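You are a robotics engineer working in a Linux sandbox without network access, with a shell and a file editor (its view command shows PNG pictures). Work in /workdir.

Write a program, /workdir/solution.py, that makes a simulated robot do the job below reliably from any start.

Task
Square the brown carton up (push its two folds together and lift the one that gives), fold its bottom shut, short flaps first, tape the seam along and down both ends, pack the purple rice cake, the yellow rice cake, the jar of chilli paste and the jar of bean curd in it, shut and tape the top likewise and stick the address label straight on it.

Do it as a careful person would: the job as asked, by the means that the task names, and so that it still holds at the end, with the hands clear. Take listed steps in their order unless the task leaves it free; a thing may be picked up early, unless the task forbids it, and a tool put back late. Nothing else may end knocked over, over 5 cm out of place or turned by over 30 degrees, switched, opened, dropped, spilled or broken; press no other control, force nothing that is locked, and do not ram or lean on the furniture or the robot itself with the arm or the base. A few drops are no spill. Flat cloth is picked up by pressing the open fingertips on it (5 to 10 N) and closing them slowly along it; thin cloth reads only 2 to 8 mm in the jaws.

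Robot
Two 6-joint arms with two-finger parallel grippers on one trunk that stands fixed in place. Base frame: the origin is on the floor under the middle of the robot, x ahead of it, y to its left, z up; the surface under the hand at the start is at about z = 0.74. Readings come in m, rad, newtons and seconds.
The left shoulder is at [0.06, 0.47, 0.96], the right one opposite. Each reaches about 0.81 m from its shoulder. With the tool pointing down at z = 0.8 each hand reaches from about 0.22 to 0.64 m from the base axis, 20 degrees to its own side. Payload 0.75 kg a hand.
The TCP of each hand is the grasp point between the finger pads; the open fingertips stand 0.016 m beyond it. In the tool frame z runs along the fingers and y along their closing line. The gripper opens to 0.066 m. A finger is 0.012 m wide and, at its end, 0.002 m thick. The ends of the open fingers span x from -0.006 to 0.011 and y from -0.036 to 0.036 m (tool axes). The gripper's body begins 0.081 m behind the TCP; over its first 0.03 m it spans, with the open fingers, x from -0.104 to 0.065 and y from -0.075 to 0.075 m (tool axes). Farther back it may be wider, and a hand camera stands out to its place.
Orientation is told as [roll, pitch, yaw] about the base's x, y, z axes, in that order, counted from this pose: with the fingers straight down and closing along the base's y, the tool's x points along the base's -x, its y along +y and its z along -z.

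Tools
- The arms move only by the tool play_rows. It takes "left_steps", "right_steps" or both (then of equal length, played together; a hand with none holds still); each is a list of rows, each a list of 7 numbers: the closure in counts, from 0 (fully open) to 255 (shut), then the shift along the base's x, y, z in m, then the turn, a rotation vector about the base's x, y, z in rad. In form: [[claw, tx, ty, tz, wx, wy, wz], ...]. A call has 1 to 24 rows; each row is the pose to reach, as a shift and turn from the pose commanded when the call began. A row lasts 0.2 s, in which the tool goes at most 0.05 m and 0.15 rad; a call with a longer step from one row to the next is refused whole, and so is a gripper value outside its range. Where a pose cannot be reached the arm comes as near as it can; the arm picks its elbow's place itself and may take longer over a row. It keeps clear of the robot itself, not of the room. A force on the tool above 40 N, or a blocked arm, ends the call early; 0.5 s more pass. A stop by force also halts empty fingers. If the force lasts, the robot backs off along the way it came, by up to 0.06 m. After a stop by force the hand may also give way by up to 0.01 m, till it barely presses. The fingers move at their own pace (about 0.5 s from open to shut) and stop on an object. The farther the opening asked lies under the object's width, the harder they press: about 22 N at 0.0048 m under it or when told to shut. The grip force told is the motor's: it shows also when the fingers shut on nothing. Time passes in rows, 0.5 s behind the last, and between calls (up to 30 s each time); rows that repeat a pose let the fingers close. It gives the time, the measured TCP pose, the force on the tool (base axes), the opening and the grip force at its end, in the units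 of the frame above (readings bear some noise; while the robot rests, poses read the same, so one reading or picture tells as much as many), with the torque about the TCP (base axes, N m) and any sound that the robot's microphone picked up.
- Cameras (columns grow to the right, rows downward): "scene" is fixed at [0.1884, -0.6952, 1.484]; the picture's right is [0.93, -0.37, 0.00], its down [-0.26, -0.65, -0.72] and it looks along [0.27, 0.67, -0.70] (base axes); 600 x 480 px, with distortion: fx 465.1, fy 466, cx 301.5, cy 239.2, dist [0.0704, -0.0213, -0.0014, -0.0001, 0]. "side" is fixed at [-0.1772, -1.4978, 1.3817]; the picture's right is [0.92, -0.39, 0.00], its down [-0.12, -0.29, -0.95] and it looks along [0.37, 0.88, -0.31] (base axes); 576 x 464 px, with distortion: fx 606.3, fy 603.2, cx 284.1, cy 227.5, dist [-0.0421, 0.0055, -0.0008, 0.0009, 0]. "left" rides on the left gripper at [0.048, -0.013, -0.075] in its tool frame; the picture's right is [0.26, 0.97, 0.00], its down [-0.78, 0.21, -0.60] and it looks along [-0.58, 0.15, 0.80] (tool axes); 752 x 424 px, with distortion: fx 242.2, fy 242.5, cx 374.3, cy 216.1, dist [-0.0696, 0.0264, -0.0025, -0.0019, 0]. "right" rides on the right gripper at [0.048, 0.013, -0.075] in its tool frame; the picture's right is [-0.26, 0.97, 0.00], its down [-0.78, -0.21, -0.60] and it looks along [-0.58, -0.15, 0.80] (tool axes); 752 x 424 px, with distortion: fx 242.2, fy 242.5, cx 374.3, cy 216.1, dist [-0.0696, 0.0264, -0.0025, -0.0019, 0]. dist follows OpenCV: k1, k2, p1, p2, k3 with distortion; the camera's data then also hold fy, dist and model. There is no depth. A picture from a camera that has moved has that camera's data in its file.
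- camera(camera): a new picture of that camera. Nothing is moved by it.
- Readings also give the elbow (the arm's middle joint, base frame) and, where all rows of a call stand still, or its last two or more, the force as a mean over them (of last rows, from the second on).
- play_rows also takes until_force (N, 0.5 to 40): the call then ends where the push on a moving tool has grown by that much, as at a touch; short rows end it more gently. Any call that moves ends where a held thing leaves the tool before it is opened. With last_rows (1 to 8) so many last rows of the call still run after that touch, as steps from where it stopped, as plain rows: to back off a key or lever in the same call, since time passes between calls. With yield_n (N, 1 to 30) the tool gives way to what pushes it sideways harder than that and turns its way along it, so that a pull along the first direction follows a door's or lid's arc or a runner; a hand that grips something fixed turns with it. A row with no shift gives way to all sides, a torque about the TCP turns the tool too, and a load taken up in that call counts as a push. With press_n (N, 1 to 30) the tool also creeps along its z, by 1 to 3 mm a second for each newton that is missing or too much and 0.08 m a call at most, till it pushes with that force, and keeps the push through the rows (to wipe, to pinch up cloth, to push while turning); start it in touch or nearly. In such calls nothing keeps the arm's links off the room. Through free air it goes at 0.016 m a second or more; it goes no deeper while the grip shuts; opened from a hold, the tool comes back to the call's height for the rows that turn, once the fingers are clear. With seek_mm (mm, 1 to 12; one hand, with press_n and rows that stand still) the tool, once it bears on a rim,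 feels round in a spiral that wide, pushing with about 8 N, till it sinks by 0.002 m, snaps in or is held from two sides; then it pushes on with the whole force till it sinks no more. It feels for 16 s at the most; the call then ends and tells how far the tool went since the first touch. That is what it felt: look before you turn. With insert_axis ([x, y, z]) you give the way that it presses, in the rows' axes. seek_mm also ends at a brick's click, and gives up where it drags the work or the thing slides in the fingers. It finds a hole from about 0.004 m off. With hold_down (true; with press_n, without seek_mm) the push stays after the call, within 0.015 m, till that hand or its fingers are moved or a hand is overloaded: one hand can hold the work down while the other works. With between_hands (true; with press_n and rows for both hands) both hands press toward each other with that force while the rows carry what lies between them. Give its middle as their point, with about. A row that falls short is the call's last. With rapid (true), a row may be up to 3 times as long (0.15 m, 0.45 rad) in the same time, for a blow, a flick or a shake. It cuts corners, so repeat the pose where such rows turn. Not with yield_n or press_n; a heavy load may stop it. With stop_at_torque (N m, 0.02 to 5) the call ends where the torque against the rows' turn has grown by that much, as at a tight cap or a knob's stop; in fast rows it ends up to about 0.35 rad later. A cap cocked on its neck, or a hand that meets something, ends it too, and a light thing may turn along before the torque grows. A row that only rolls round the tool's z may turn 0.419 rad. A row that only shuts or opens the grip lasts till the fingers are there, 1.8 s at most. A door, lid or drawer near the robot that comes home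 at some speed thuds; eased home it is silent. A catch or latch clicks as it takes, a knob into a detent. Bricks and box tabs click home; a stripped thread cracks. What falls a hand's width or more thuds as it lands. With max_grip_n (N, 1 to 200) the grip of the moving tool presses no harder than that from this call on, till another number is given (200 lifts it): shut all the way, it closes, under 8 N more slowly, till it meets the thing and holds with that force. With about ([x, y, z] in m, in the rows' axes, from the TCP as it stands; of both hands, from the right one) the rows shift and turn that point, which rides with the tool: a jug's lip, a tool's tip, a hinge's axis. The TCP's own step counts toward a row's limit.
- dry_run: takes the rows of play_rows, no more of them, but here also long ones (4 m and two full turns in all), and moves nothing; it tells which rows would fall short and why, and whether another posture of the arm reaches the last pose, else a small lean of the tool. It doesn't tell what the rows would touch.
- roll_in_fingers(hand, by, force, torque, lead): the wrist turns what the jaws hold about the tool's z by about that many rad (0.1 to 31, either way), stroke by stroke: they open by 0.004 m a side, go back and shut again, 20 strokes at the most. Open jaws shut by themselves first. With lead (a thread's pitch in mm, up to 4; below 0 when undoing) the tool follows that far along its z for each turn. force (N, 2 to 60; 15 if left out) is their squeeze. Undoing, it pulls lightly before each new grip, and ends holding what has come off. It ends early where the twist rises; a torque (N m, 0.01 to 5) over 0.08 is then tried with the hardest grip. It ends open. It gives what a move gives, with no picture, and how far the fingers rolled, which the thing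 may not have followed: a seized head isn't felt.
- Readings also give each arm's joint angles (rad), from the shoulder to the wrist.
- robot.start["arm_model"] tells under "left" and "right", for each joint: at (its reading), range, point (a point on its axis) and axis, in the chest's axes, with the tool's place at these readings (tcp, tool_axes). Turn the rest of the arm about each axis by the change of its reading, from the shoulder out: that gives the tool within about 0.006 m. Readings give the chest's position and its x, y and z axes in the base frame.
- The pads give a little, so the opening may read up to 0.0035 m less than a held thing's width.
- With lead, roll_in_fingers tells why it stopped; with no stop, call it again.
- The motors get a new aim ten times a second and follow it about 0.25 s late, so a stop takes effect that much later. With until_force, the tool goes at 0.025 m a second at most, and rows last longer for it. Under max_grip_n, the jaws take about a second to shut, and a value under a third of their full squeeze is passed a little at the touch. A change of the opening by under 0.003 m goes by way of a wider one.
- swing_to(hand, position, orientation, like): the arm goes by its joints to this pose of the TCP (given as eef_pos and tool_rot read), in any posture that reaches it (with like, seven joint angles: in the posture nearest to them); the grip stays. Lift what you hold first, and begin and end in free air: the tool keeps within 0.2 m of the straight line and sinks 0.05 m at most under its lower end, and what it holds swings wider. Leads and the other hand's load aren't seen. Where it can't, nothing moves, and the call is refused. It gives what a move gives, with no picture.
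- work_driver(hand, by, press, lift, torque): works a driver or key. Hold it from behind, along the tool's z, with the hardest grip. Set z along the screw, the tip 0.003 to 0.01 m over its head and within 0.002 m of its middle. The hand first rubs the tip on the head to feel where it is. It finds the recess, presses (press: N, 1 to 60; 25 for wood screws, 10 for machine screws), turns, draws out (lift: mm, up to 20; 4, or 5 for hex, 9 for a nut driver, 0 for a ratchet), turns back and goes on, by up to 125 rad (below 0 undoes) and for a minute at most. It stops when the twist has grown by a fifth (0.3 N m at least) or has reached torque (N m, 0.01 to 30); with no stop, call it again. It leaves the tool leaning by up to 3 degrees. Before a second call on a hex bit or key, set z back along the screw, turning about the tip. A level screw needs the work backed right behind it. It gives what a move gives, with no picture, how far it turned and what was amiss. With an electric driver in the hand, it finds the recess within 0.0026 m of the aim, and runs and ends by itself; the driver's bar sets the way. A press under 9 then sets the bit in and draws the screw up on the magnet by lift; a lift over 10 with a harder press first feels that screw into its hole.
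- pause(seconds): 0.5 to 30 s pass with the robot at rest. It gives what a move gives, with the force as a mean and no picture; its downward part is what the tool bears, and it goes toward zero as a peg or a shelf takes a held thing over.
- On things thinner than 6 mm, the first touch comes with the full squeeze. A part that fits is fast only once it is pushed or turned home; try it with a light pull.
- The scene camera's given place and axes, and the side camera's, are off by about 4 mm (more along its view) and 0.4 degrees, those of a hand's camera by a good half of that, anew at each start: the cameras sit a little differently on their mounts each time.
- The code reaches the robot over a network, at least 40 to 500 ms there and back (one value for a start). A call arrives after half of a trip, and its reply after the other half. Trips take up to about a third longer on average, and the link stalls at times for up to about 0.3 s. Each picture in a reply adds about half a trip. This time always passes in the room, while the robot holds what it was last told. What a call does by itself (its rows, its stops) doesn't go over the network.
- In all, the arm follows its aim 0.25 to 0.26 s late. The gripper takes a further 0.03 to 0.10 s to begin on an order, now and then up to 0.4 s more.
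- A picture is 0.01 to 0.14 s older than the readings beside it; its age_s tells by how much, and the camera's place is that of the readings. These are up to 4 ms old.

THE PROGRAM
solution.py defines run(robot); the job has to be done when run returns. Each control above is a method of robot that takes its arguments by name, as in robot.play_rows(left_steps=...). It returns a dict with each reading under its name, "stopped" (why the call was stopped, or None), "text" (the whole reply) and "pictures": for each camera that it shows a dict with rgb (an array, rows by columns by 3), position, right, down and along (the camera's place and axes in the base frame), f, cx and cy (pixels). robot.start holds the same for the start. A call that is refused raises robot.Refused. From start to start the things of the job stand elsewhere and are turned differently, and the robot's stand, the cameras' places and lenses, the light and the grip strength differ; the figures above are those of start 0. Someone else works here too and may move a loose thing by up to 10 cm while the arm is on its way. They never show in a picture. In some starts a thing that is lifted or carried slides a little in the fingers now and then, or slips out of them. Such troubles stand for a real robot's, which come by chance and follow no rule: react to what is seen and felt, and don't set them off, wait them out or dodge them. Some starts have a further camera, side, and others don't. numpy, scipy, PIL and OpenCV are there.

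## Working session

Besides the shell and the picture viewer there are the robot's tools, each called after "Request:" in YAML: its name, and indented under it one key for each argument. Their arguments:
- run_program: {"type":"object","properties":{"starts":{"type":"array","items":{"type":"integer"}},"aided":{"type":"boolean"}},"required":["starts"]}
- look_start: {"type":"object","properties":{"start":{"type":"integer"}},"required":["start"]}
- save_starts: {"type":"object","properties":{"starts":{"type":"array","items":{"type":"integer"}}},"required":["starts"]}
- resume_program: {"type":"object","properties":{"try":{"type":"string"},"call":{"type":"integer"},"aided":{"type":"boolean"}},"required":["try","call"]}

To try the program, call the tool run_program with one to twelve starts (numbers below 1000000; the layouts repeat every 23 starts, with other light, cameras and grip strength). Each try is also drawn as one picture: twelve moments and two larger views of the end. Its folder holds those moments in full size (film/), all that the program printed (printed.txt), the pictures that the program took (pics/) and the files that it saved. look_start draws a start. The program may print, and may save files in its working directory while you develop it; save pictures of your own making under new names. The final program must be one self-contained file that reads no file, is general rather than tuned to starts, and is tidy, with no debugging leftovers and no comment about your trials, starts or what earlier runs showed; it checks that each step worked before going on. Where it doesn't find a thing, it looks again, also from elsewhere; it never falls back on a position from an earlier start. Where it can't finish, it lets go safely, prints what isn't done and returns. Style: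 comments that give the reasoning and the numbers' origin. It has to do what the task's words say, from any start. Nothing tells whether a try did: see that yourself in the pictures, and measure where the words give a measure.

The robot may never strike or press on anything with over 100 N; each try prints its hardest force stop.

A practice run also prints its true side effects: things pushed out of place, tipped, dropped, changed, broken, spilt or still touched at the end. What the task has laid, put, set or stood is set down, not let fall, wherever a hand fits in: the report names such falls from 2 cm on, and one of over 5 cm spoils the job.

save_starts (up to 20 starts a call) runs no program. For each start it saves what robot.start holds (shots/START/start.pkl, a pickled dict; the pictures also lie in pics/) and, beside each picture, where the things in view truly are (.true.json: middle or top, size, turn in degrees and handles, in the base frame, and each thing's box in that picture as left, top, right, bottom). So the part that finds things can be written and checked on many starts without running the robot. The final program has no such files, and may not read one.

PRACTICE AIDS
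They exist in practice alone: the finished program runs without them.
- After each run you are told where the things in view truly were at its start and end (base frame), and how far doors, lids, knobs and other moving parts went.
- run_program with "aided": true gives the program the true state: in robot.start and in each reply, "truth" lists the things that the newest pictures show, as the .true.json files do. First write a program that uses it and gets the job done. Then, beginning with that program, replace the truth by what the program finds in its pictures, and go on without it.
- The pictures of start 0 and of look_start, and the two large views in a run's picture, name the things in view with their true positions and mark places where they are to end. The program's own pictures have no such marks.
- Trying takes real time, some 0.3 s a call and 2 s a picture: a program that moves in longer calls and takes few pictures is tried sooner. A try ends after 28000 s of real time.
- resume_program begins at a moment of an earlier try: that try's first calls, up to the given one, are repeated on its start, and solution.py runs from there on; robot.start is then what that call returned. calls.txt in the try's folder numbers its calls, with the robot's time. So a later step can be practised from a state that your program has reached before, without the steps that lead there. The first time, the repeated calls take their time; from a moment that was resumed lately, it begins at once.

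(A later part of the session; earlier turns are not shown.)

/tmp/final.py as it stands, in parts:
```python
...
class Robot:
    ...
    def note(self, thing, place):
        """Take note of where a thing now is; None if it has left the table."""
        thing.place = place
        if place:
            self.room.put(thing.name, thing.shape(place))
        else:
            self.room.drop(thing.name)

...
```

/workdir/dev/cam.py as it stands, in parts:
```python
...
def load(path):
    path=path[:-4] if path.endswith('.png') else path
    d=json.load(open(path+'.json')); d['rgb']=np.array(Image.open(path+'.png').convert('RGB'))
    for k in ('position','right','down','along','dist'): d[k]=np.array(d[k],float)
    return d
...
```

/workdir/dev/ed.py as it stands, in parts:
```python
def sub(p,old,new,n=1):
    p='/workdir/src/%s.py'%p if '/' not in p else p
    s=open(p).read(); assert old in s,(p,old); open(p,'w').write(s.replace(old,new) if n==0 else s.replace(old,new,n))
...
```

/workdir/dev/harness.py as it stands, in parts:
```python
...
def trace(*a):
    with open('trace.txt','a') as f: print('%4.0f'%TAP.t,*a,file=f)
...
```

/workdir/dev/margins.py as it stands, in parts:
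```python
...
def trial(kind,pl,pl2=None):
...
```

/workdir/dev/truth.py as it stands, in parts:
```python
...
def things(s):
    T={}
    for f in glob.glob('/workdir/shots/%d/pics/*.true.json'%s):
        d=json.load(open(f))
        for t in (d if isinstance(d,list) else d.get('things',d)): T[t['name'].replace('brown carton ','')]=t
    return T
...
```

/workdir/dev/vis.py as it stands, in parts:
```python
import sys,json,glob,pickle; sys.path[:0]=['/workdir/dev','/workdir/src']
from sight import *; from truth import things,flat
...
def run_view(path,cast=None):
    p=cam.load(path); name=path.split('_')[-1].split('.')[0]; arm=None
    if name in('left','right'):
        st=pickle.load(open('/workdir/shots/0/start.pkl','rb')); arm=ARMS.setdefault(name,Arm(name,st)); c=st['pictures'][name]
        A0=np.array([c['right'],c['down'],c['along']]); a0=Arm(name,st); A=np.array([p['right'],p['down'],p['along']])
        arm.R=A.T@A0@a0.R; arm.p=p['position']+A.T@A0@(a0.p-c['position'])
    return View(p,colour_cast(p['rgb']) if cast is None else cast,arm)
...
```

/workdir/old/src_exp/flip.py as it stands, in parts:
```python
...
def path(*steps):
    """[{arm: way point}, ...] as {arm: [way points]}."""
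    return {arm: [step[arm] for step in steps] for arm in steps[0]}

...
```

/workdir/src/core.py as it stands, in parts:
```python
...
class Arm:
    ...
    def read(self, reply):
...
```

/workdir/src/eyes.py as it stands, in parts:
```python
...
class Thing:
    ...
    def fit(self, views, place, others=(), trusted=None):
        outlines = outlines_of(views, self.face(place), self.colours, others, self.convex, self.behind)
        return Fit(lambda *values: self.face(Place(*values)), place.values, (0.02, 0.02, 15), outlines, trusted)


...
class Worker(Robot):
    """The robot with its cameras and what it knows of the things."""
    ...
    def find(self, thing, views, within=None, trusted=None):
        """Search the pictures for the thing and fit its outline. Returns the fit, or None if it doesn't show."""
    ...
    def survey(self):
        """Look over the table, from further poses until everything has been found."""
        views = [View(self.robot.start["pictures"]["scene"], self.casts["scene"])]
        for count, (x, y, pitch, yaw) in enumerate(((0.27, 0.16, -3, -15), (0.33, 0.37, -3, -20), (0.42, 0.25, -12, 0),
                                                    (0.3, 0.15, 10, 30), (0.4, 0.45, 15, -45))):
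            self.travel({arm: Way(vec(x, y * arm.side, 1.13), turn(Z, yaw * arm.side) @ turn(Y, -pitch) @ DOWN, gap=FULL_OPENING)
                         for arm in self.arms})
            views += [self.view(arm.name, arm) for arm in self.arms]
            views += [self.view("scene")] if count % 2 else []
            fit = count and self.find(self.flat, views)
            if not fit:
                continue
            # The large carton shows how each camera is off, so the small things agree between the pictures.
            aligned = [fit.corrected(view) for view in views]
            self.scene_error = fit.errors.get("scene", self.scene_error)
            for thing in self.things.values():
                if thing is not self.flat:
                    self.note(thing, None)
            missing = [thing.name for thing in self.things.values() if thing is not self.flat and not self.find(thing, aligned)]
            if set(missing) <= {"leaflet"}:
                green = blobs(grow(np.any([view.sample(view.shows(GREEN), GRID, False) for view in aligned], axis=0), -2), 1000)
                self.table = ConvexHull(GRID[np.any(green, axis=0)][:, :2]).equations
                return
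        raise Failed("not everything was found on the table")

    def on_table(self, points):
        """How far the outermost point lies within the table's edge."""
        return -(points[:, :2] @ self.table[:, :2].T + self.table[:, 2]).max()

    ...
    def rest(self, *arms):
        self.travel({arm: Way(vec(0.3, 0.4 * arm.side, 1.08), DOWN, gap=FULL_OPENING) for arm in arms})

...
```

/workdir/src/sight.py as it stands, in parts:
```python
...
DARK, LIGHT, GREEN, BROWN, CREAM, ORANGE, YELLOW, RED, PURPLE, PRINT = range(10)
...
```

```bash
cd /workdir && cat src/goods.py src/label.py
```

```text
from eyes import *

# ---------------------------------------------------------------- where the work is done


def beside_the_folds(w, flat, height=0.0):
    """Fingertips that stand ready to squeeze the flat carton from both sides."""
    return {arm: Way(flat.at(-arm.side * (FLAT[0] / 2 + 0.012), 0, height), frame(lean(inward, tilt), -inward), TOE, gap=0.03)
            for arm, tilt in zip(w.arms, (6, 15)) for inward in [flat.u * arm.side]}


class Plan:
    """The carton's places during the job.

    They lie where both arms reach with bent wrists, and as far to the right as the feeder demands.
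    For taping the seam runs at a slant, so that the gun passes the arms' plate at its near end."""

    def __init__(self, w):
        feeder, neighbours = feeder_shape(w.feeder.place), Room()
        fixed = [part for thing in (w.feeder, w.gun, w.leaflet) if thing.place for part in thing.shape(thing.place)]
        neighbours.put("fixed", fixed)
        self.gun = None

        def first_clear(places, margin):
            gaps = [min(separation([place.box((LENGTH, WIDTH, UPSIDE_DOWN))], feeder), margin) for place in places]
            return places[int(np.argmax(gaps))]

        def flat_fits(place):
            """Both hands have to get in beside the folds; apart from that, the usual place is best."""
            gaps = [neighbours.room_for(arm, [arm.eased(way)]) for arm, way in beside_the_folds(w, place).items()]
            unusual = np.linalg.norm((place.values - (0.445, -0.13, -90)) * (2, 1, 0.006))
            return min(*gaps, separation(flat_shape(place), fixed) - 0.005, 0.011) - 0.05 * unusual

        shifts = np.arange(0, 0.071, 0.005)
        self.flat = max(itertools.starmap(Place, itertools.product((0.42, 0.432, 0.445), np.arange(-0.22, -0.07, 0.0075), (-100, -95, -90, -85))),
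                        key=flat_fits)
        self.squared = first_clear([Place(0.437, -0.12 - shift, -90) for shift in shifts], 0.135)
        self.standing = first_clear([Place(0.39, -0.08 - shift, -90) for shift in shifts], 0.06)
        self.taping = first_clear([Place(0.382 - shift / 5, -0.07 - shift, -31 - 50 * shift) for shift in shifts], 0.05)
        self.packing = first_clear([Place(0.4 - shift / 5, -0.025 - shift, -32 - 100 * shift) for shift in shifts], 0.035)

    def kept_free(self, flat):
        """The space that the carton and the left hand beside it need, the flat carton's way included."""
        return [np.vstack(flat_shape(flat) + flat_shape(self.flat)), self.flat.box((0.08, 0.09, 0.1), u=-FLAT[0] / 2),
                self.squared.box((0.24, 0.12, 0.1), u=-LENGTH / 2), self.standing.box((LENGTH + 0.04, WIDTH + 0.04, 0.1)),
                *(place.box((LENGTH + 0.04, WIDTH + 0.05, 0.1)) for place in (self.taping, self.packing))]


# ---------------------------------------------------------------- the goods

def is_jar(thing):
    return thing.shape is jar_shape


class Grasp:
    """The left hand's fingers astride one of the goods, leaning by `pitch` toward the heading `yaw`."""

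    def __init__(self, thing, place, yaw, pitch):
        self.yaw, self.pitch = yaw, pitch
        toward = turn(Z, yaw) @ X
        # A cake is held beyond its middle, so that the hand stays clear of the carton's near end.
        at = place.at(z=0.04) if is_jar(thing) else place.at(z=0.021) + toward * 0.012
        self.way = Way(at, frame(lean(toward, pitch), -toward), gap=FULL_OPENING)

    def back(self, distance):
        return self.way.moved(-self.way.R[:, 2] * distance, gap=FULL_OPENING)


def packing_pitch(thing):
    """The lean that lets the hand's body pass over the carton's flaps while the thing stands level in it."""
    return 30 if is_jar(thing) else 15


def best_grasp(w, room, thing, place, pitches):
    """The grasp with the most room round the hand, and that room."""
    outward = heading(place.centre - w.left.shoulder)
    best = (-np.inf, None, -1.0)
    for pitch in pitches:
        for yaw in outward + np.arange(-120, 121, 10) if is_jar(thing) else (place.yaw, place.yaw + 180):
            grasp = Grasp(thing, place, yaw, pitch)
            ways = [grasp.back(distance) for distance in (0, 0.03, 0.07)] + [grasp.way.moved(Z * 0.05)]
            clear = room.room_for(w.left, ways, [thing.name])
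            score = min(clear, 0.015) - 1e-5 * abs(wrap(yaw - outward)) - 1e-4 * abs(pitch - pitches[0])
            best = max(best, (score, grasp, clear), key=lambda entry: entry[0])
    return best[1:]


def room_when_packed(w, thing, place):
    """The room round the hand that takes the thing from this place when the carton stands open."""
    room = w.room.plus("carton", carton_shape(w.plan.packing, UPRIGHT, (0, 0), (-30, -30)))
    for gone in (w.flat, *w.goods[:w.goods.index(thing)]):
        room.drop(gone.name)
    return best_grasp(w, room, thing, place, (packing_pitch(thing),))[1]


def pick(w, thing, pitches):
    """Take one of the goods, after a last look from just in front of it. Returns the grasp."""
    left = w.left
    for count in range(5):
        planned = thing.place
        grasp, clear = best_grasp(w, w.room, thing, planned, pitches)
        # The hand's model is some millimetres too large; after a second look a tight grasp is tried too.
        if clear < (-0.012 if count else -0.004):
            w.find_again(thing, left)
            continue
        w.travel({left: grasp.back(0.07)})
        if not w.find(thing, [w.view("left", left)], 0.05, left):
            w.find_again(thing, left)
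            continue
        if not thing.place.near(planned, 0.025, 180 if is_jar(thing) else 15):
            continue
        turned = 0 if is_jar(thing) else wrap(thing.place.yaw - planned.yaw, 180)
        grasp = Grasp(thing, thing.place, grasp.yaw + turned, grasp.pitch)
        w.go({left: grasp.back(0.05)}, within=0.002)
        if w.move({left: grasp.way}, step=0.015) and left.behind() @ grasp.way.R[:, 2] < 0.01:
            w.grip(left, 0.0)
            if 0.042 < left.width < 0.058:
                points = (thing.shape(thing.place)[0][::3] - grasp.way.p) @ grasp.way.R
                left.carry(thing, 2.2, points.mean(axis=0), points)
                w.room.drop(thing.name)
                w.go({left: grasp.way.moved(Z * 0.05)}, step=0.02)
                return grasp
            w.grip(left, FULL_OPENING)
        w.go({left: grasp.back(0.07)})
    raise Failed("the %s could not be gripped" % thing.name)


def free_spot(w, thing, pitch):
    """A place on the table, out of the way, from which the thing can be packed later; and the grasp there."""
    busy = w.plan.kept_free(w.flat.place or w.plan.flat)
    others = [part for other in (*w.goods, w.feeder) if other is not thing and other.place for part in other.shape(other.place)]
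    crowd = Room().plus("others", others).plus("work", busy)
    spots = []
    for x, y, yaw in itertools.product(np.arange(0.3, 0.65, 0.02), np.arange(0.14, 0.62, 0.02), (0,) if is_jar(thing) else range(-90, 90, 30)):
        place = Place(x, y, yaw)
        points = thing.shape(place)[0]
        if w.on_table(points) > 0.03:
            spots.append((min(crowd.distance(points).min(), 0.045) - 0.03 * np.hypot(x - 0.42, y - 0.3), place))
    for _, place in sorted(spots, key=lambda spot: -spot[0])[:300]:
        grasp, clear = best_grasp(w, w.room, thing, place, (pitch,))
        if clear > 0.012 and room_when_packed(w, thing, place) > 0.018:
            return place, grasp
    raise Failed("there is no room to set the %s down" % thing.name)


def set_aside(w, thing, pitch):
    """Set what the left hand holds down on a free spot."""
    left = w.left
    place, grasp = free_spot(w, thing, pitch)
    w.travel({left: grasp.way.moved(Z * 0.05)}, pace=0.7)
    w.move({left: grasp.way.moved(-Z * 0.001)}, step=0.012)
    left.empty()
    w.grip(left, FULL_OPENING)
    w.note(thing, place)
    w.go({left: grasp.back(0.07)})


def move_aside(w, thing):
    first = packing_pitch(thing)
    set_aside(w, thing, pick(w, thing, (first, 15, 0, -15, -30, 40, 50, 60)).pitch)


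def clear_the_place(w):
    """Goods that would be in the carton's way, or out of reach beside it, go further left; the freest first."""
    w.plan = w.plan or Plan(w)
    busy = w.plan.kept_free(w.flat.place)
    for _ in range(2 * len(w.goods)):
        in_the_way = [thing for thing in w.goods if separation(thing.shape(thing.place), busy) < 0.008
                      or room_when_packed(w, thing, thing.place) < 0.008]
        if not in_the_way:
            return
        move_aside(w, max(in_the_way, key=lambda thing: best_grasp(w, w.room, thing, thing.place, (15, -15))[1]))
    raise Failed("the goods could not be cleared away")
from tape import *

# ---------------------------------------------------------------- the label


def pinching(along, pitch=30):
    """The left fingers one above the other, pointing along the label and so many degrees down."""
    return frame(lean(along, 90 - pitch), -np.cross(Z, along))


def take_label(w):
    """Pinch the end that overhangs the feeder and peel the label up."""
    left, feeder = w.left, w.feeder
    for _ in range(4):
        planned = feeder.place
        w.travel({left: w.gaze(left, planned.at(z=FEEDER[2]), planned.u, 15, 0.13)})
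        if not w.find(feeder, [w.view("left", left)], 0.05, left):
            w.find_again(feeder, left)
        elif feeder.place.near(planned, 0.035, 20):
            break
    u = feeder.place.u
    pinch = Way(feeder.place.at(0.004 - LABEL[0] / 2, 0, FEEDER[2] + 0.009), pinching(u), gap=0.03)
    w.travel({left: pinch.moved(Z * 0.06 - u * 0.03, gap=0.03)})
    w.go({left: pinch.moved(-u * 0.026)}, within=0.002)
    w.go({left: pinch}, within=0.002)
    w.grip(left, 0.0)
    w.move({left: [pinch.moved(Z * up - u * back) for up, back in ((0.02, 0.005), (0.05, 0.02), (0.16, 0.04))]}, step=0.009)


def see_label(w, shape, spread, views):
    """Fit the label against the shut carton; None if it does not show."""
    return w.fit_on_carton(views, shape, spread, lambda parts, _: outlines_of(views, parts, (LIGHT,), (), True, (BROWN, ORANGE, GREEN), 0.02))


def stick_label(w):
    """Lay the hanging label along the middle of the left long flap, far end first, and press it on."""
    carton, (left, right) = w.carton, w.arms
    take_label(w)
    u, v, aside = carton.place.u, carton.place.v, 0.04
    twist, shift = np.eye(3), 0.0

    def holding(x, z, gap=None):
        """Higher up the hand is flatter, which keeps its last joint within range."""
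        return Way(carton.at(x, aside + shift, z + 0.001), twist @ pinching(carton.place.u, np.interp(z, [0.04, 0.09], [30, 21])), gap=gap)

    def hanging(place, du, dv, dz, yaw, roll, *droops):
        """The label bends at its thirds; beyond the fingers it droops from their 21 degrees to about 46."""
        axes = place.axes @ turn(Z, yaw) @ turn(X, roll)
        spine = np.cumsum([np.zeros(3)] + [lean(X, 90 - pitch) * LABEL[0] / 3 for pitch in vec(21, 40, 46) + (0, *droops)], axis=0)
        return [place.at(du - 0.027, aside + dv, carton.rim + dz + 0.0925) + np.vstack([spine + Y * side * LABEL[1] / 2 for side in (-1, 1)]) @ axes.T]

    def lying(place, du, dv, yaw):
        return [place.moved(du, aside + dv, yaw).box(LABEL, z=carton.rim + BOARD / 2)]

    def pressing(x, z, force=0.0, y=0.0):
        return Way(carton.at(x, aside + y, z + 0.001), frame(lean(v, 15), -v), HEEL, -Z * force, 0.03)

    def press(x):
        w.go({right: [pressing(x, 0.03), pressing(x, 0.01)]})
        w.move({right: pressing(x, 0, 8)}, step=0.005, hold=2)

    w.travel({left: holding(-0.023, 0.11)}, pace=0.6)
    w.go({left: holding(-0.023, 0.09)}, within=0.002)
    seen = False
    for toward in (0.8, 0.5, 0.8):
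        w.travel({right: w.gaze(right, carton.at(0.01, 0.02, 0.03), v - u * toward, 20, 0.13)})
        error = see_label(w, hanging, (0.008, 0.01, 0.008, 6, 4, 8, 8), w.look(right))
        if error is not None:
            seen, shift, twist = True, shift - error[1], turn(u, -error[4]) @ turn(Z, -error[3]) @ twist
            w.go({left: holding(-0.023, 0.09)}, within=0.002)
            if abs(error[1]) < 0.003 and abs(error[3]) < 2:
                break
    if not seen:
        raise Failed("the label is not in the fingers")
    w.travel({right: pressing(0.04, 0.09, y=-0.04)})
    w.go({left: [holding(x, z) for x, z in ((-0.025, 0.069), (-0.033, 0.056), (-0.042, 0.04), (-0.048, 0.018))]}, step=0.006)
    press(0.035)
    w.grip(left, 0.015)
    w.move({left: holding(-0.085, 0.025)}, step=0.006)
    w.go({left: holding(-0.12, 0.09)})
    for x in (0, -0.03):
        w.go({right: right.goal.moved(Z * 0.02, push=Z * 0)})
        press(x)
    w.go({right: [pressing(-0.03, 0.03), pressing(-0.03, 0.09, y=-0.03)]})
    laid = see_label(w, lying, (0.02, 0.01, 8), w.stand_back(carton.at()))
    w.rest(left, right)
    if laid is None:
        raise Failed("the label does not show on the carton")
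```

```bash
cd /workdir && cat src/room.py
```

```text
from sight import *

# Sizes in m, from the things' outlines in the pictures.
TABLE = 0.74
LENGTH, WIDTH, HEIGHT, FLAP, BOARD = 0.24, 0.17, 0.111, 0.086, 0.0035
FLAT = vec(LENGTH + WIDTH + 0.003, HEIGHT + 2 * FLAP, 0.01)
UPSIDE_DOWN, UPRIGHT = HEIGHT + FLAP, HEIGHT + BOARD      # the height of the rim above the table
JAR_RADIUS, JAR_HEIGHT = 0.026, 0.058
CAKE = vec(0.123, 0.05, 0.036)
LABEL, FEEDER = vec(0.114, 0.076, 0.001), vec(0.12, 0.112, 0.075)
# The gun's frame: x from the handle to the roller, y toward the blade, z up as it lies; the origin is
# in the middle of its outline, GUN_HEIGHT over the table.
GUN_HEIGHT = 0.029
HANDLE, ROLL, ROLLER, ROLLER_RADIUS = vec(-0.087, -0.0175, 0), vec(0.036, 0.0075, 0), vec(0.1415, -0.0505, 0), 0.012


class Place:
    """A spot on the table with axes: u along the thing, v across it to the left."""

    def __init__(self, x, y, yaw):
        self.values, self.yaw = vec(x, y, yaw), yaw
        self.centre, self.axes = vec(x, y, TABLE), turn(Z, yaw)
        self.u, self.v = self.axes.T[:2]

    def at(self, u=0.0, v=0.0, z=0.0):
        return self.centre + self.axes @ vec(u, v, z)

    def local(self, points):
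        return (points - self.centre) @ self.axes

    def moved(self, u=0.0, v=0.0, yaw=0.0):
        return Place(*self.at(u, v)[:2], self.yaw + yaw)

    def toward(self, other, t):
        return Place(*self.values + (other.values - self.values) * t)

    def near(self, other, distance, degrees):
        return np.linalg.norm(self.centre - other.centre) < distance and abs(wrap(self.yaw - other.yaw, 180)) < degrees

    def box(self, size, u=0.0, v=0.0, z=0.0):
        """A box that stands at the height z."""
        return box(self.at(u, v, z + size[2] / 2), self.axes, size)


def flat_shape(place):
    return [place.box(FLAT, z=0.004)]


def tube_shape(place, angle):
    """The carton on its side, its walls raised to the angle; the place is the middle of the lower wall."""
    c, s = cos_sin(angle)
    return [vec(*[place.at(u + top * c, v, top * s + z) for u in (-LENGTH / 2 - 0.002, LENGTH / 2 + 0.002)
                  for v in (-FLAT[1] / 2, FLAT[1] / 2) for top, z in ((0, 0), (WIDTH, BOARD))])]


def carton_shape(place, rim, short=(), long=()):
    """The carton with the angles of its upper flaps (0 up, 90 shut), first the one at -u or -v."""
    parts = [place.box((LENGTH + BOARD, WIDTH + BOARD, rim))]
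    for inward, half, size, hinge, angles in ((place.u, LENGTH / 2, WIDTH - 0.006, rim - 0.004, short),
                                              (place.v, WIDTH / 2, LENGTH - 0.002, rim, long)):
        for inward, angle in zip((inward, -inward), angles):
            along = -lean(-inward, angle)
            parts.append(box(place.at(z=hinge) - inward * half + along * FLAP / 2, frame(along, inward), (BOARD, size, FLAP)))
    return parts


def jar_shape(place):
    return [drum(place.centre, place.axes, ((0, 0.022), (0.005, JAR_RADIUS), (0.04, JAR_RADIUS), (JAR_HEIGHT, 0.025)))]


def cake_shape(place):
    """A pillow: rounded across, and thinner toward its ends."""
    c, s = cos_sin(np.arange(0, 360, 30))
    c, s = np.sign(c) * np.abs(c) ** 0.7, np.sign(s) * np.abs(s) ** 0.7
    rings = [np.column_stack([0 * c + end * u, c * across, s * up]) for end in (-1, 1)
             for u, across, up in ((0.55, 1, 1), (0.85, 0.85, 0.7), (1, 0.45, 0.2))]
    return [place.at(z=CAKE[2] / 2) + np.vstack(rings) * CAKE / 2 @ place.axes.T]


def gun_parts():
    """Handle, roll, the tape from the roll round the roller, its tail, and the plate, in the gun's frame."""
    roll, roller = (drum(centre, np.eye(3), ((-0.024, radius), (0.024, radius)))
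                    for centre, radius in ((ROLL, 0.055), (ROLLER, ROLLER_RADIUS)))
    web, tail = (np.vstack([roller, vec([x, y, -0.024], [x, y, 0.024])]) for x, y in ((0.08, 0.04), (0.131, -0.028)))
    plate = vec(*[(x, y, z) for x, y in ((-0.03, -0.03), (-0.03, 0.012), (0.15, -0.06), (0.135, -0.025))
                  for z in (-GUN_HEIGHT, -0.026)])
    return [box(HANDLE, np.eye(3), (0.133, 0.02, 0.031)), roll, web, tail, plate]


GUN = gun_parts()


def gun_shape(place):
    return [place.at(z=GUN_HEIGHT) + points @ place.axes.T for points in GUN]


def label_shape(place):
    return [place.box(LABEL, z=FEEDER[2] - LABEL[2] / 2)]


def feeder_shape(place):
    """The feeder with its label, whose middle is the place and whose free end points along -u."""
    return [place.box(FEEDER, u=0.026), *label_shape(place)]


def leaflet_shape(place):
    """The stand behind the middle of its foot: 0.41 m wide, 0.3 m long and leaning back by 30 degrees."""
    return [vec(*[place.at(u, v, z) for u, z in ((0, 0), (0.15, 0.26), (0.17, 0)) for v in (-0.205, 0.205)])]


def separation(first, second):
    """How far apart two lists of convex parts are, at the least."""
    def beyond(part, points):
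        faces = ConvexHull(part).equations
        return (points @ faces[:, :3].T + faces[:, 3]).min(axis=0).max()
    return min(max(beyond(a, b), beyond(b, a)) for a in first for b in second)


# Balls (x, y, z, radius) in the tool frame that cover the hand: its rail, its two cameras and its body.
HAND_BALLS = vec([0, -0.06, -0.1, 0.019], [0, 0.06, -0.1, 0.019], [0, -0.028, -0.105, 0.028], [0, 0.028, -0.105, 0.028],
                 [-0.087, 0, -0.116, 0.027], [-0.05, 0, -0.12, 0.02], [0.052, 0, -0.077, 0.022],
                 [0, 0, -0.14, 0.036], [0, 0, -0.2, 0.036])
# The same for a finger; its y counts from the pad.
FINGER_BALLS = vec([0.002, 0.002, 0.011, 0.006], [0, 0.005, -0.012, 0.009], [0, 0.008, -0.038, 0.015], [0, 0.01, -0.065, 0.02])
SLAB = box(vec(0, 0, 0.8575), np.eye(3), (0.41, 1.3, 0.055))      # the plate that carries both arms


def arm_shape(arm):
    """Boxes round the fingers, the hand and the forearm."""
    p, R, places, _ = arm.fk(arm.q)
    elbow, wrist = places[2:4]
    return [box(p - R[:, 2] * 0.03, R, (0.03, 0.09, 0.09)), box(p + R @ vec(-0.02, 0, -0.145), R, (0.17, 0.15, 0.13)),
            box((elbow + wrist) / 2, frame(wrist - elbow, X + Z), (0.06, 0.06, FOREARM + 0.06))]


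class Room:
    """What the arms have to keep clear of: convex parts by name."""

    def __init__(self):
        self.faces = {}
        self.put("slab", [SLAB])

    def plus(self, name, parts):
        """A copy of the room with one thing more, or in another place."""
        room = copy.copy(self)
        room.faces = dict(self.faces)
        room.put(name, parts)
        return room

    def put(self, name, parts):
        self.faces[name] = [ConvexHull(points).equations for points in parts]

    def drop(self, name):
        self.faces.pop(name, None)

    def distance(self, points, but=()):
        """How far each point is, at the least, from the nearest part."""
        return np.min([(points @ faces[:, :3].T + faces[:, 3]).max(axis=1)
                       for name, parts in self.faces.items() if name not in but for faces in parts], axis=0)

    def clearance(self, arm, q, gap=None, but=(), loaded=True):
        """The least distance between the room and the forearm, the hand or what it carries."""
        p, R, places, _ = arm.fk(q)
        finger = FINGER_BALLS + vec(0, (arm.gap if gap is None else gap) / 2, 0, 0)
        balls = np.vstack([HAND_BALLS, finger, finger * vec(1, -1, 1, 1), arm.carried[:None if loaded else 0]])
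        points = np.vstack([p + balls[:, :3] @ R.T, np.linspace(places[3], places[2], 6)[1:]])
        distance = np.minimum(self.distance(points, but), points[:, 2] - TABLE + 0.02)
        return (distance - np.append(balls[:, 3], [0.032] * 5)).min()

    def room_for(self, arm, ways, but=()):
        """The empty hand's least clearance at these way points; -1 if one is out of easy reach."""
        try:
            return min(self.clearance(arm, arm.posture(way, 0.12), way.gap, but, False) for way in ways)
        except Failed:
            return -1.0

    def route(self, arm, way, margin=0.03):
        """Postures from the arm's present one to the way point: up, across and down as far as needed."""
        start, end = arm.q_goal, arm.posture(arm.eased(way))

        def lifted(q, height):
            p, R, places, _ = arm.fk(q)
            wrist = places[3] + Z * height - arm.shoulder
            room = np.sqrt(max(0.585 ** 2 - wrist[2] ** 2, 0)) / np.hypot(*wrist[:2])
            return arm.nearest(p + Z * height - wrist * vec(1, 1, 0) * max(1 - room, 0), R, q) if height else q

        def least(a, b):
            count = int(np.abs(b - a).max() / 0.06) + 2
            return min(self.clearance(arm, q) for q in np.linspace(a, b, count))

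        def shortfall(a, b, *ends):
            """By how much the leg comes nearer to things than the margin, or than its fixed ends are."""
            return max(min([margin] + [self.clearance(arm, q) - 0.003 for q in ends]) - least(a, b), 0)

        heights = (0, 0.04, 0.08, 0.13, 0.19, 0.26)
        ups, downs = ([(h, top, shortfall(q, top, q)) for h in heights for top in [lifted(q, h)] if top is not None]
                      for q in (start, end))
        best = (np.inf, None)
        for (h0, q0, miss0), (h1, q1, miss1) in sorted(itertools.product(ups, downs), key=lambda pair: pair[0][0] + pair[1][0]):
            if miss0 + miss1 < best[0]:
                miss = miss0 + miss1 + shortfall(q0, q1, *[q for h, q in ((h0, q0), (h1, q1)) if not h])
                best = min(best, (miss + 0.002 * (h0 + h1) * (miss > 0), [start, q0, q1, end]), key=lambda entry: entry[0])
        self.miss = best[0]  # dev
        return best[1]
```

```bash
cd /workdir && dev/show.py 084_35 | cut -c1-300; dev/show.py 084_35 0:12 -c 3 -s 0.55; sed -n 1,189p src/sight.py | grep -n "def \|class " ; ls dev
```

```text
000s 000l 000r 000_side 002l 003r 006l 007r 008s 011l 012r 015l 028l 043s 044l 046s 047l 049s 050l 052s 053l 055l 058s 059l 061s 062l 064s 065l 067s 068l 070l 073s 074l 076s 077l 079s 080l 082s 083l 085l 088s 089l 091l 094s 095l 096s 097l 098r 105l 109s 110l 112s 113l 115s 116l 118s 119l 120s 121l 1
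(1056, 1242, 3)
12:def chroma(rgb):
17:def colour_cast(rgb):
26:def grow(mask, pixels):
32:def blobs(mask, least):
38:class View:
39:    """A picture with its camera and the colour class of each pixel."""
41:    def __init__(self, picture, cast, arm=None):
55:    def shows(self, *colours):
58:    def rays(self, pixels):
63:    def on_level(self, pixels, z):
67:    def project(self, points):
78:    def sample(self, image, points, outside=0):
86:    def corrected(self, error):
92:    def outside(self, parts, rays):
102:    def silhouette(self, parts, margin=0):
109:    def outline(self, mask, behind=(GREEN,), count=240):
122:    def cut_edges(self, within, count=80):
133:class Fit:
140:    def __init__(self, shape, guess, spread, outlines, trusted=None):
151:        def misses(x, nudge=0):
175:    def corrected(self, view):
181:def box(centre, axes, size):
186:def drum(centre, axes, rings):
__pycache__
abench.py
build.py
cam.py
cbench.py
chroma.py
cracks.py
crop.py
cset.py
dbg.py
dry.py
dryall.sh
ed.py
exp_tape_top.py
fitarm.py
flip3.py
flipik.py
handerr.py
harness.py
kin.py
last.sh
layout_0.pkl
layout_1.pkl
layout_10.pkl
layout_11.pkl
layout_12.pkl
layout_13.pkl
layout_14.pkl
layout_15.pkl
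layout_16.pkl
layout_17.pkl
layout_18.pkl
layout_19.pkl
layout_2.pkl
layout_20.pkl
layout_21.pkl
layout_22.pkl
layout_3.pkl
layout_4.pkl
layout_5.pkl
layout_6.pkl
layout_7.pkl
layout_8.pkl
layout_9.pkl
layouts.py
lib.py
m.py
margins.py
orthos.py
overlay.py
pr.sh
res.sh
resume.txt
show.py
stages.py
steps.py
stroke.py
stub.py
t_flat.py
t_survey.py
tail.py
tapes.py
topview.py
tr.sh
truth.py
vis.py
watch.py
```

View /workdir/pics/t.png

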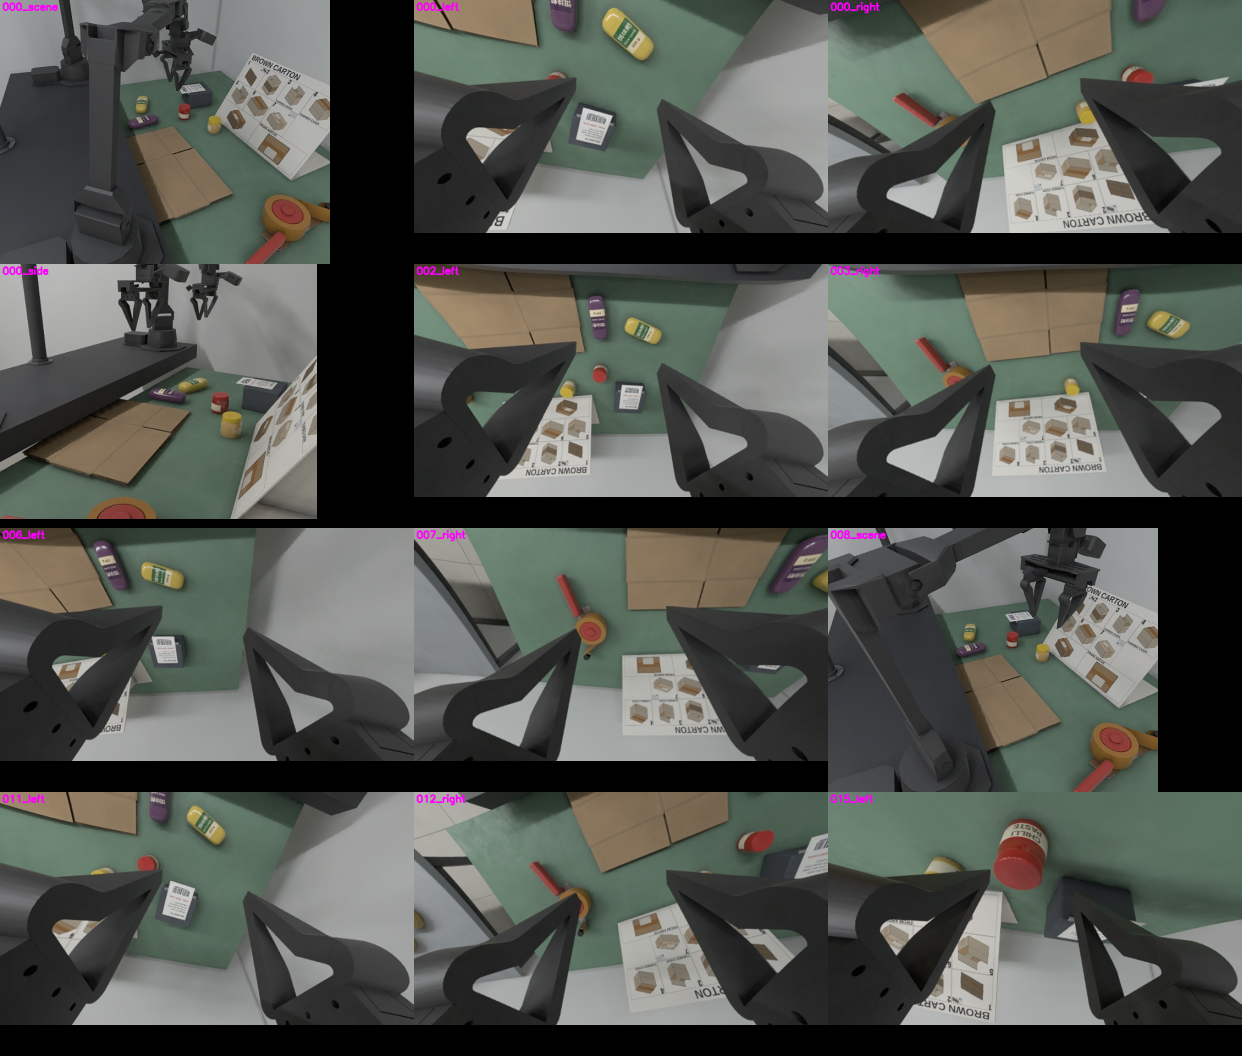

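```bash
cd /workdir && sed -n 38,180p src/sight.py; cat dev/truth.py dev/ed.py; ls runs | awk -F_ '$1>=68' | tr '\n' ' '
```

```text
class View:
    """A picture with its camera and the colour class of each pixel."""

    def __init__(self, picture, cast, arm=None):
        self.rgb, self.mount = picture["rgb"], arm or "scene"
        self.position = vec(*picture["position"])
        self.axes = np.array([picture["right"], picture["down"], picture["along"]], float)
        self.lens = vec([picture["f"], 0, picture["cx"]], [0, picture.get("fy", picture["f"]), picture["cy"]], [0, 0, 1])
        self.dist = vec(*picture.get("dist", (0,) * 5))
        self.f = picture["f"]
        self.pivot = arm.p if arm else self.position
        shade, self.light = chroma(self.rgb)
        self.shade = shade - cast.astype(np.float32)
        gaps = [(self.shade[..., 0] - a) ** 2 + (self.shade[..., 1] - b) ** 2 for _, a, b in SHADES]
        self.colour = np.array([name for name, _, _ in SHADES])[np.argmin(gaps, axis=0)]
        self.colour[(self.light < 3.1) & (self.colour != RED) | (self.light < 4.5) & (self.colour == LIGHT)] = DARK

    def shows(self, *colours):
        return np.isin(self.colour, colours)

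    def rays(self, pixels):
        flat = cv2.undistortPoints(np.array(pixels, float).reshape(-1, 1, 2), self.lens, self.dist)[:, 0]
        rays = np.column_stack([flat, np.ones(len(flat))]) @ self.axes
        return rays / np.linalg.norm(rays, axis=1, keepdims=True)

    def on_level(self, pixels, z):
        rays = self.rays(pixels)
        return self.position + rays * ((z - self.position[2]) / np.minimum(rays[:, 2], -1e-3))[:, None]

    def project(self, points):
        """The pixels of the points; those behind the camera or far to its side land outside the picture."""
        local = (np.reshape(points, (-1, 3)) - self.position) @ self.axes.T
        x, y = (local[:, :2] / np.maximum(local[:, 2:], 1e-6)).T
        r2 = np.minimum(x * x + y * y, 4.0)
        k1, k2, p1, p2, _ = self.dist
        scale = 1 + k1 * r2 + k2 * r2 * r2
        flat = np.column_stack([x * scale + 2 * p1 * x * y + p2 * (r2 + 2 * x * x),
                                y * scale + 2 * p2 * x * y + p1 * (r2 + 2 * y * y)])
        return np.where(r2[:, None] < 4.0, flat * np.diag(self.lens)[:2] + self.lens[:2, 2], -1e4)

    def sample(self, image, points, outside=0):
        """The image's values at the points."""
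        x, y = np.round(self.project(points)).astype(int).T
        inside = (x >= 0) & (y >= 0) & (x < image.shape[1]) & (y < image.shape[0])
        values = np.full((len(x), *image.shape[2:]), outside, image.dtype)
        values[inside] = image[y[inside], x[inside]]
        return values.reshape(np.shape(points)[:-1] + image.shape[2:])

    def corrected(self, error):
        """The same picture with its camera turned about the pivot and shifted."""
        view, R = copy.copy(self), rot(error[:3])
        view.position, view.axes = self.pivot + error[3:] + R @ (self.position - self.pivot), self.axes @ R.T
        return view

    def outside(self, parts, rays):
        """By how many pixels each ray passes outside the convex parts; negative inside."""
        distance = np.full(len(rays), np.inf)
        for points in parts:
            faces = ConvexHull(np.vstack([points - self.position, np.zeros(3)])).equations
            sides = faces[np.abs(faces[:, 3]) < 1e-9, :3]
            if len(sides):
                distance = np.minimum(distance, (rays @ sides.T).max(axis=1))
        return np.minimum(distance, 1) * self.f

    def silhouette(self, parts, margin=0):
        """The pixels that the parts cover, widened by a margin in pixels."""
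        height, width = self.colour.shape
        grid = np.stack(np.meshgrid(np.arange(1.5, width, 4), np.arange(1.5, height, 4)), axis=-1)
        distance = self.outside(parts, self.rays(grid)).reshape(grid.shape[:2])
        return cv2.resize(distance, None, fx=4, fy=4)[:height, :width] < margin

    def outline(self, mask, behind=(GREEN,), count=240):
        """Pixels along the mask's border, which of them border on what can only lie behind the thing,
        and the choice of a model's parts that they outline."""
        to_mask, to_ground = (cv2.distanceTransform((~region).astype(np.uint8), cv2.DIST_L2, 5)
                              for region in (mask, grow(grow(self.shows(*behind) & ~mask, -1), 1)))
        # Blur leaves a fringe of mixed colour; the true edge runs along its middle.
        fringe = to_mask + to_ground < 6.5
        contours, _ = cv2.findContours((mask | fringe & (to_mask < to_ground)).astype(np.uint8),
                                       cv2.RETR_EXTERNAL, cv2.CHAIN_APPROX_NONE)
        pixels = np.vstack([contour[:, 0] for contour in contours] + [np.zeros((0, 2), int)])
        pixels = pixels[::len(pixels) // count + 1]
        return self, pixels, to_ground[pixels[:, 1], pixels[:, 0]] < 3.5, list

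    def cut_edges(self, within, count=80):
        """The same for the ends of a carton's flaps. They show the corrugation, which has contrast in all directions."""
        rows, columns = np.gradient(self.light)
        a, b, c = (cv2.GaussianBlur(product, (0, 0), 1.6) for product in (rows * rows, columns * columns, rows * columns))
        contrast = np.sqrt(np.maximum((a + b) / 2 - np.hypot((a - b) / 2, c), 0))
        least = max(0.018, 3 * np.median(contrast[within]))
        pixels = np.argwhere(within & (contrast > least) & (contrast > 0.8 * cv2.dilate(contrast, np.ones((5, 5)))))[:, ::-1]
        pixels = pixels[::max(len(pixels) // count + 1, 4)]
        return self, pixels, np.ones(len(pixels), bool), lambda parts: [flap[1::2] for flap in parts[1:]]


class Fit:
    """A model laid over its outlines in one or more pictures.

    shape(*values) gives the model as convex point sets. The values begin at `guess` and are expected
    within `spread` of it. Each camera's pose error is an unknown too, within what the task states;
    the result is told as the `trusted` arm's readings would tell it."""

    def __init__(self, shape, guess, spread, outlines, trusted=None):
        outlines = [outline for outline in outlines if len(outline[1]) > 8]
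        mounts = list(dict.fromkeys(view.mount for view, *_ in outlines))
        scales = np.reshape([[0.05] * 3 + [0.0005 if mount is trusted else 0.006] * 2 + [0.004] if isinstance(mount, Arm)
                             else [0.005] * 6 for mount in mounts], (-1, 6))
        rays = [view.rays(pixels) for view, pixels, *_ in outlines]
        owner = [mounts.index(view.mount) for view, *_ in outlines]
        sure = np.concatenate([outline[2] for outline in outlines] + [np.zeros(0, bool)])
        guess, spread, size = vec(*guess), vec(*spread), len(guess)
        own = np.repeat(owner, [len(ray) for ray in rays])[:, None] == np.arange(len(mounts))

        def misses(x, nudge=0):
            """How far outside the model each border pixel lies; as such it is half a pixel inside."""
            parts, errors = shape(*(guess + x[:size] * spread)), (x[size:].reshape(-1, 6) + nudge) * scales
            return np.concatenate([view.corrected(errors[k]).outside(choice(parts), ray @ rot(errors[k, :3]).T) + 0.6
                                   for (view, _, _, choice), ray, k in zip(outlines, rays, owner)] + [np.zeros(0)])

        # Gauss-Newton steps in units of the spreads, with ever less weight on pixels that lie far off.
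        x, unknowns = np.zeros(size + scales.size), np.eye(size + scales.size)
        gap = misses(x)
        for tolerance in (16, 12, 8, 6, 4, 3, 2, 1.5, 1.5, 1.5) if outlines else ():
            by_value = np.array([misses(x + 0.01 * nudge) - gap for nudge in unknowns[:size]]).T
            by_error = np.array([misses(x, 0.01 * nudge) - gap for nudge in np.eye(6)]).T
            slopes = np.hstack([by_value, (own[:, :, None] * by_error[:, None]).reshape(len(gap), -1)]) / 0.01
            # A border on what may hide the thing only has to lie within it.
            weights = 0.36 * (sure | (gap > 0)) / (tolerance ** 2 + gap ** 2)
            x = x - np.linalg.solve(slopes.T * weights @ slopes + unknowns, slopes.T * weights @ gap + x)
            gap = misses(x)
        self.values = guess + x[:size] * spread
        self.parts = shape(*self.values)
        self.errors = dict(zip(mounts, x[size:].reshape(-1, 6) * scales))
        self.agreeing = sure & (np.abs(gap) < 2.5)
        self.support = int(self.agreeing.sum())
        self.agreement = self.support / max((sure | (gap > 2.5)).sum(), 1)

    def corrected(self, view):
        return view.corrected(self.errors.get(view.mount, np.zeros(6)))


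# ---------------------------------------------------------------- shapes

import json,glob,numpy as np
def things(s):
    T={}
    for f in glob.glob('/workdir/shots/%d/pics/*.true.json'%s):
        d=json.load(open(f))
        for t in (d if isinstance(d,list) else d.get('things',d)): T[t['name'].replace('brown carton ','')]=t
    return T
def flat(T):
    """left fold (xy) and u of the flat carton"""
    for k,off in (('brown carton',0.12),('back wall',0.29),('left wall',0.085),('right wall',0.325)):
        if k in T:
            t=T[k]
            if 'yaw' in t: a=np.radians(t['yaw']); u=np.array([np.cos(a),np.sin(a)])
            else: u=np.array([-t['axis'][1],t['axis'][0]]); u=u/np.linalg.norm(u)
            return np.array(t['centre'][:2])-u*off,u
def sub(p,old,new,n=1):
    p='/workdir/src/%s.py'%p if '/' not in p else p
    s=open(p).read(); assert old in s,(p,old); open(p,'w').write(s.replace(old,new) if n==0 else s.replace(old,new,n))
def between(p,a,b,new):
    p='/workdir/src/%s.py'%p if '/' not in p else p
    s=open(p).read(); i=s.index(a); j=s.index(b,i) if b else len(s); open(p,'w').write(s[:i]+new+s[j:])
068_start0 068_start16 069_start1 069_start16 069_start3 069_start4 070_start11 070_start2 070_start3 070_start7 071_start11 071_start16 071_start3 071_start4 072_start1 072_start11 072_start16 072_start3 072_start4 073_start0 073_start11 073_start12 073_start14 073_start16 073_start2 073_start3 073_start5 073_start7 073_start9 074_start0 074_start11 074_start12 074_start14 074_start2 074_start5 075_start12 076_start1 076_start12 076_start14 076_start2 076_start5 076_start6 077_start1 077_start12 077_start14 077_start6 078_start1 078_start10 078_start12 078_start13 078_start14 078_start8 079_start12 080_start15 080_start17 080_start18 080_start19 080_start20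 080_start21 080_start22 080_start4 081_start22 082_start4 083_start20 084_start26 084_start27 084_start28 084_start29 084_start30 084_start31 084_start32 084_start33 084_start34 084_start35 
```

```bash
cd /workdir && cat > dev/sbench.py <<'EOF'
"""sbench.py GLOB..: the survey replayed on recorded pictures"""
import sys,os; sys.path[:0]=['/workdir/dev']
from vis import *
import eyes
from eyes import *
class Out(Exception): pass
def one(d):
    fs=sorted(glob.glob(d+'/pics/*.png'),key=lambda f:int(os.path.basename(f).split('_')[0])); s=int(d.split('start')[-1])
    if not os.path.exists(d+'/trace.txt') or 'done survey' not in open(d+'/trace.txt').read(): return
    st=pickle.load(open('/workdir/shots/0/start.pkl','rb')); st['pictures']={k:cam.load(d+'/pics/000_%s.png'%k) for k in('scene','left','right')}
    w=Worker(type('R',(),dict(start=st))); rest=[f for f in fs if not os.path.basename(f).startswith('000')]
    def view(name,arm=None):
        f=rest.pop(0)
        if not f.endswith(name+'.png'): raise Out
        return run_view(f,w.casts[name])
    w.view=view; w.travel=lambda *a:0; n=len(rest)
    try: w.survey(); note=''
    except (Out,Failed): note='MORE'
    T=things(s%23); e=[]
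    for t in w.goods+[w.gun,w.feeder,w.leaflet]:
        k={'tape gun':'red tape gun','label feeder':'address label'}.get(t.name,t.name)
        e.append('?' if k not in T else 'none' if not t.place else '%d'%(1e3*np.linalg.norm(t.place.centre[:2]-T[k]['centre'][:2])))
    return '%s %d %s %s'%(d[-11:],n-len(rest),' '.join(e),note)
if __name__=='__main__':
    from multiprocessing import Pool
    cv2.setNumThreads(1)
    for r in Pool(2).imap(one,sorted(sum([glob.glob('/workdir/runs/'+g) for g in sys.argv[1:]],[]))):
        if r: print(r,flush=True)
EOF
python3 - <<'EOF'
import sys; sys.path.insert(0,'/workdir/dev')
from ed import *
sub('eyes','''            if set(missing) <= {"leaflet"}:
''','''            if set(missing) <= {"leaflet"}:
                self.tell_apart([thing for thing in self.goods if YELLOW in thing.colours], aligned)
''')
sub('eyes','''    def on_table(self, points):''','''    def tell_apart(self, twins, views):
        """Things of one colour may have been taken for each other; they get the places at which their outlines fit best."""
        trials = []
        for places in itertools.permutations([thing.place for thing in twins]):
            for thing, place in zip(twins, places):
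                thing.place = place
            fits = [self.find(thing, views, 0.07) for thing in twins]
            trials.append((sum(fit.agreement for fit in fits if fit), [thing.place for thing in twins]))
        print([round(t[0],2) for t in trials],end=" ")  # dev
        for thing, place in zip(twins, max(trials, key=lambda trial: trial[0])[1]):
            self.note(thing, place)

    def on_table(self, points):''')
EOF
export OMP_NUM_THREADS=1 OPENBLAS_NUM_THREADS=1; time python3 dev/sbench.py '084*' '080*' '078*'
```

```text
/078_start1 5 9 13 4 6 ? 12 ? 
078_start10 5 13 4 13 16 ? 13 ? 
078_start12 5 15 21 17 15 ? 17 ? 
078_start13 5 7 27 32 20 ? 25 ? 
078_start14 5 15 10 18 13 ? 3 ? 
/078_start8 5 8 11 2 9 ? 12 ? 
080_start15 5 17 8 13 13 ? 12 ? 
080_start17 5 11 8 7 8 ? 10 ? 
080_start18 5 5 6 13 10 ? 14 ? 
080_start19 5 9 4 11 9 ? 15 ? 
080_start20 5 20 15 7 10 ? 14 ? 
080_start21 5 22 6 20 19 ? 10 ? 
080_start22 5 16 6 5 10 ? 9 ? 
/080_start4 5 12 16 9 3 ? 19 ? 
084_start26 5 5 10 2 3 ? 0 ? 
084_start27 7 6 7 12 6 ? 16 ? 
084_start28 5 31 11 19 25 ? 16 ? 
084_start29 5 4 13 14 12 ? 28 ? 
084_start30 5 14 19 3 6 ? 17 ? 
084_start31 5 10 18 13 12 ? 17 ? 
084_start32 5 10 7 9 13 ? 9 ? 
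084_start33 5 10 4 1 1 ? 15 ? 
084_start34 5 14 10 7 9 ? 6 ? 
084_start35 7 7 368 11 18 ? 7 ? 
real	2m50.188s
user	5m10.682s
sys	0m2.123s
```

```bash
cd /workdir && cat > /tmp/a.py <<'EOF'
import sys; sys.path[:0]=['/workdir/dev']
from sbench import *
f0=Worker.find
def find(w,t,views,within=None,trusted=None):
    b=t.place; r=f0(w,t,views,within,trusted)
    if YELLOW in t.colours: print(t.name,b and b.values,within,t.place and t.place.values,r and (r.support,round(r.agreement,2)))
    return r
Worker.find=find
print(one('/workdir/runs/084_start35'))
EOF
python3 /tmp/a.py; dev/show.py 084_35 2 3 6 -k -c 2 -s 0.7
```

```text
yellow rice cake None None [ 0.572  0.009 56.577] (117, np.float64(0.81))
jar of bean curd None None [ 0.3    0.212 -2.024] (359, np.float64(0.76))
yellow rice cake None None [ 0.569  0.011 53.62 ] (143, np.float64(0.82))
jar of bean curd None None [ 0.551 -0.019 -0.507] (44, np.float64(1.0))
yellow rice cake [ 0.569  0.011 53.62 ] 0.07 [ 0.569  0.011 53.62 ] None
jar of bean curd [ 0.551 -0.019 -0.507] 0.07 [ 0.551 -0.019 -0.507] (44, np.float64(1.0))
yellow rice cake [ 0.551 -0.019 -0.507] 0.07 [ 0.578 -0.009 13.306] (67, np.float64(0.97))
jar of bean curd [ 0.569  0.011 53.62 ] 0.07 [ 0.555 -0.013 -0.409] (80, np.float64(1.0))
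[np.float64(1.0), np.float64(1.97)] 084_start35 7 7 368 11 18 ? 7 ? 
(891, 1052, 3)
```

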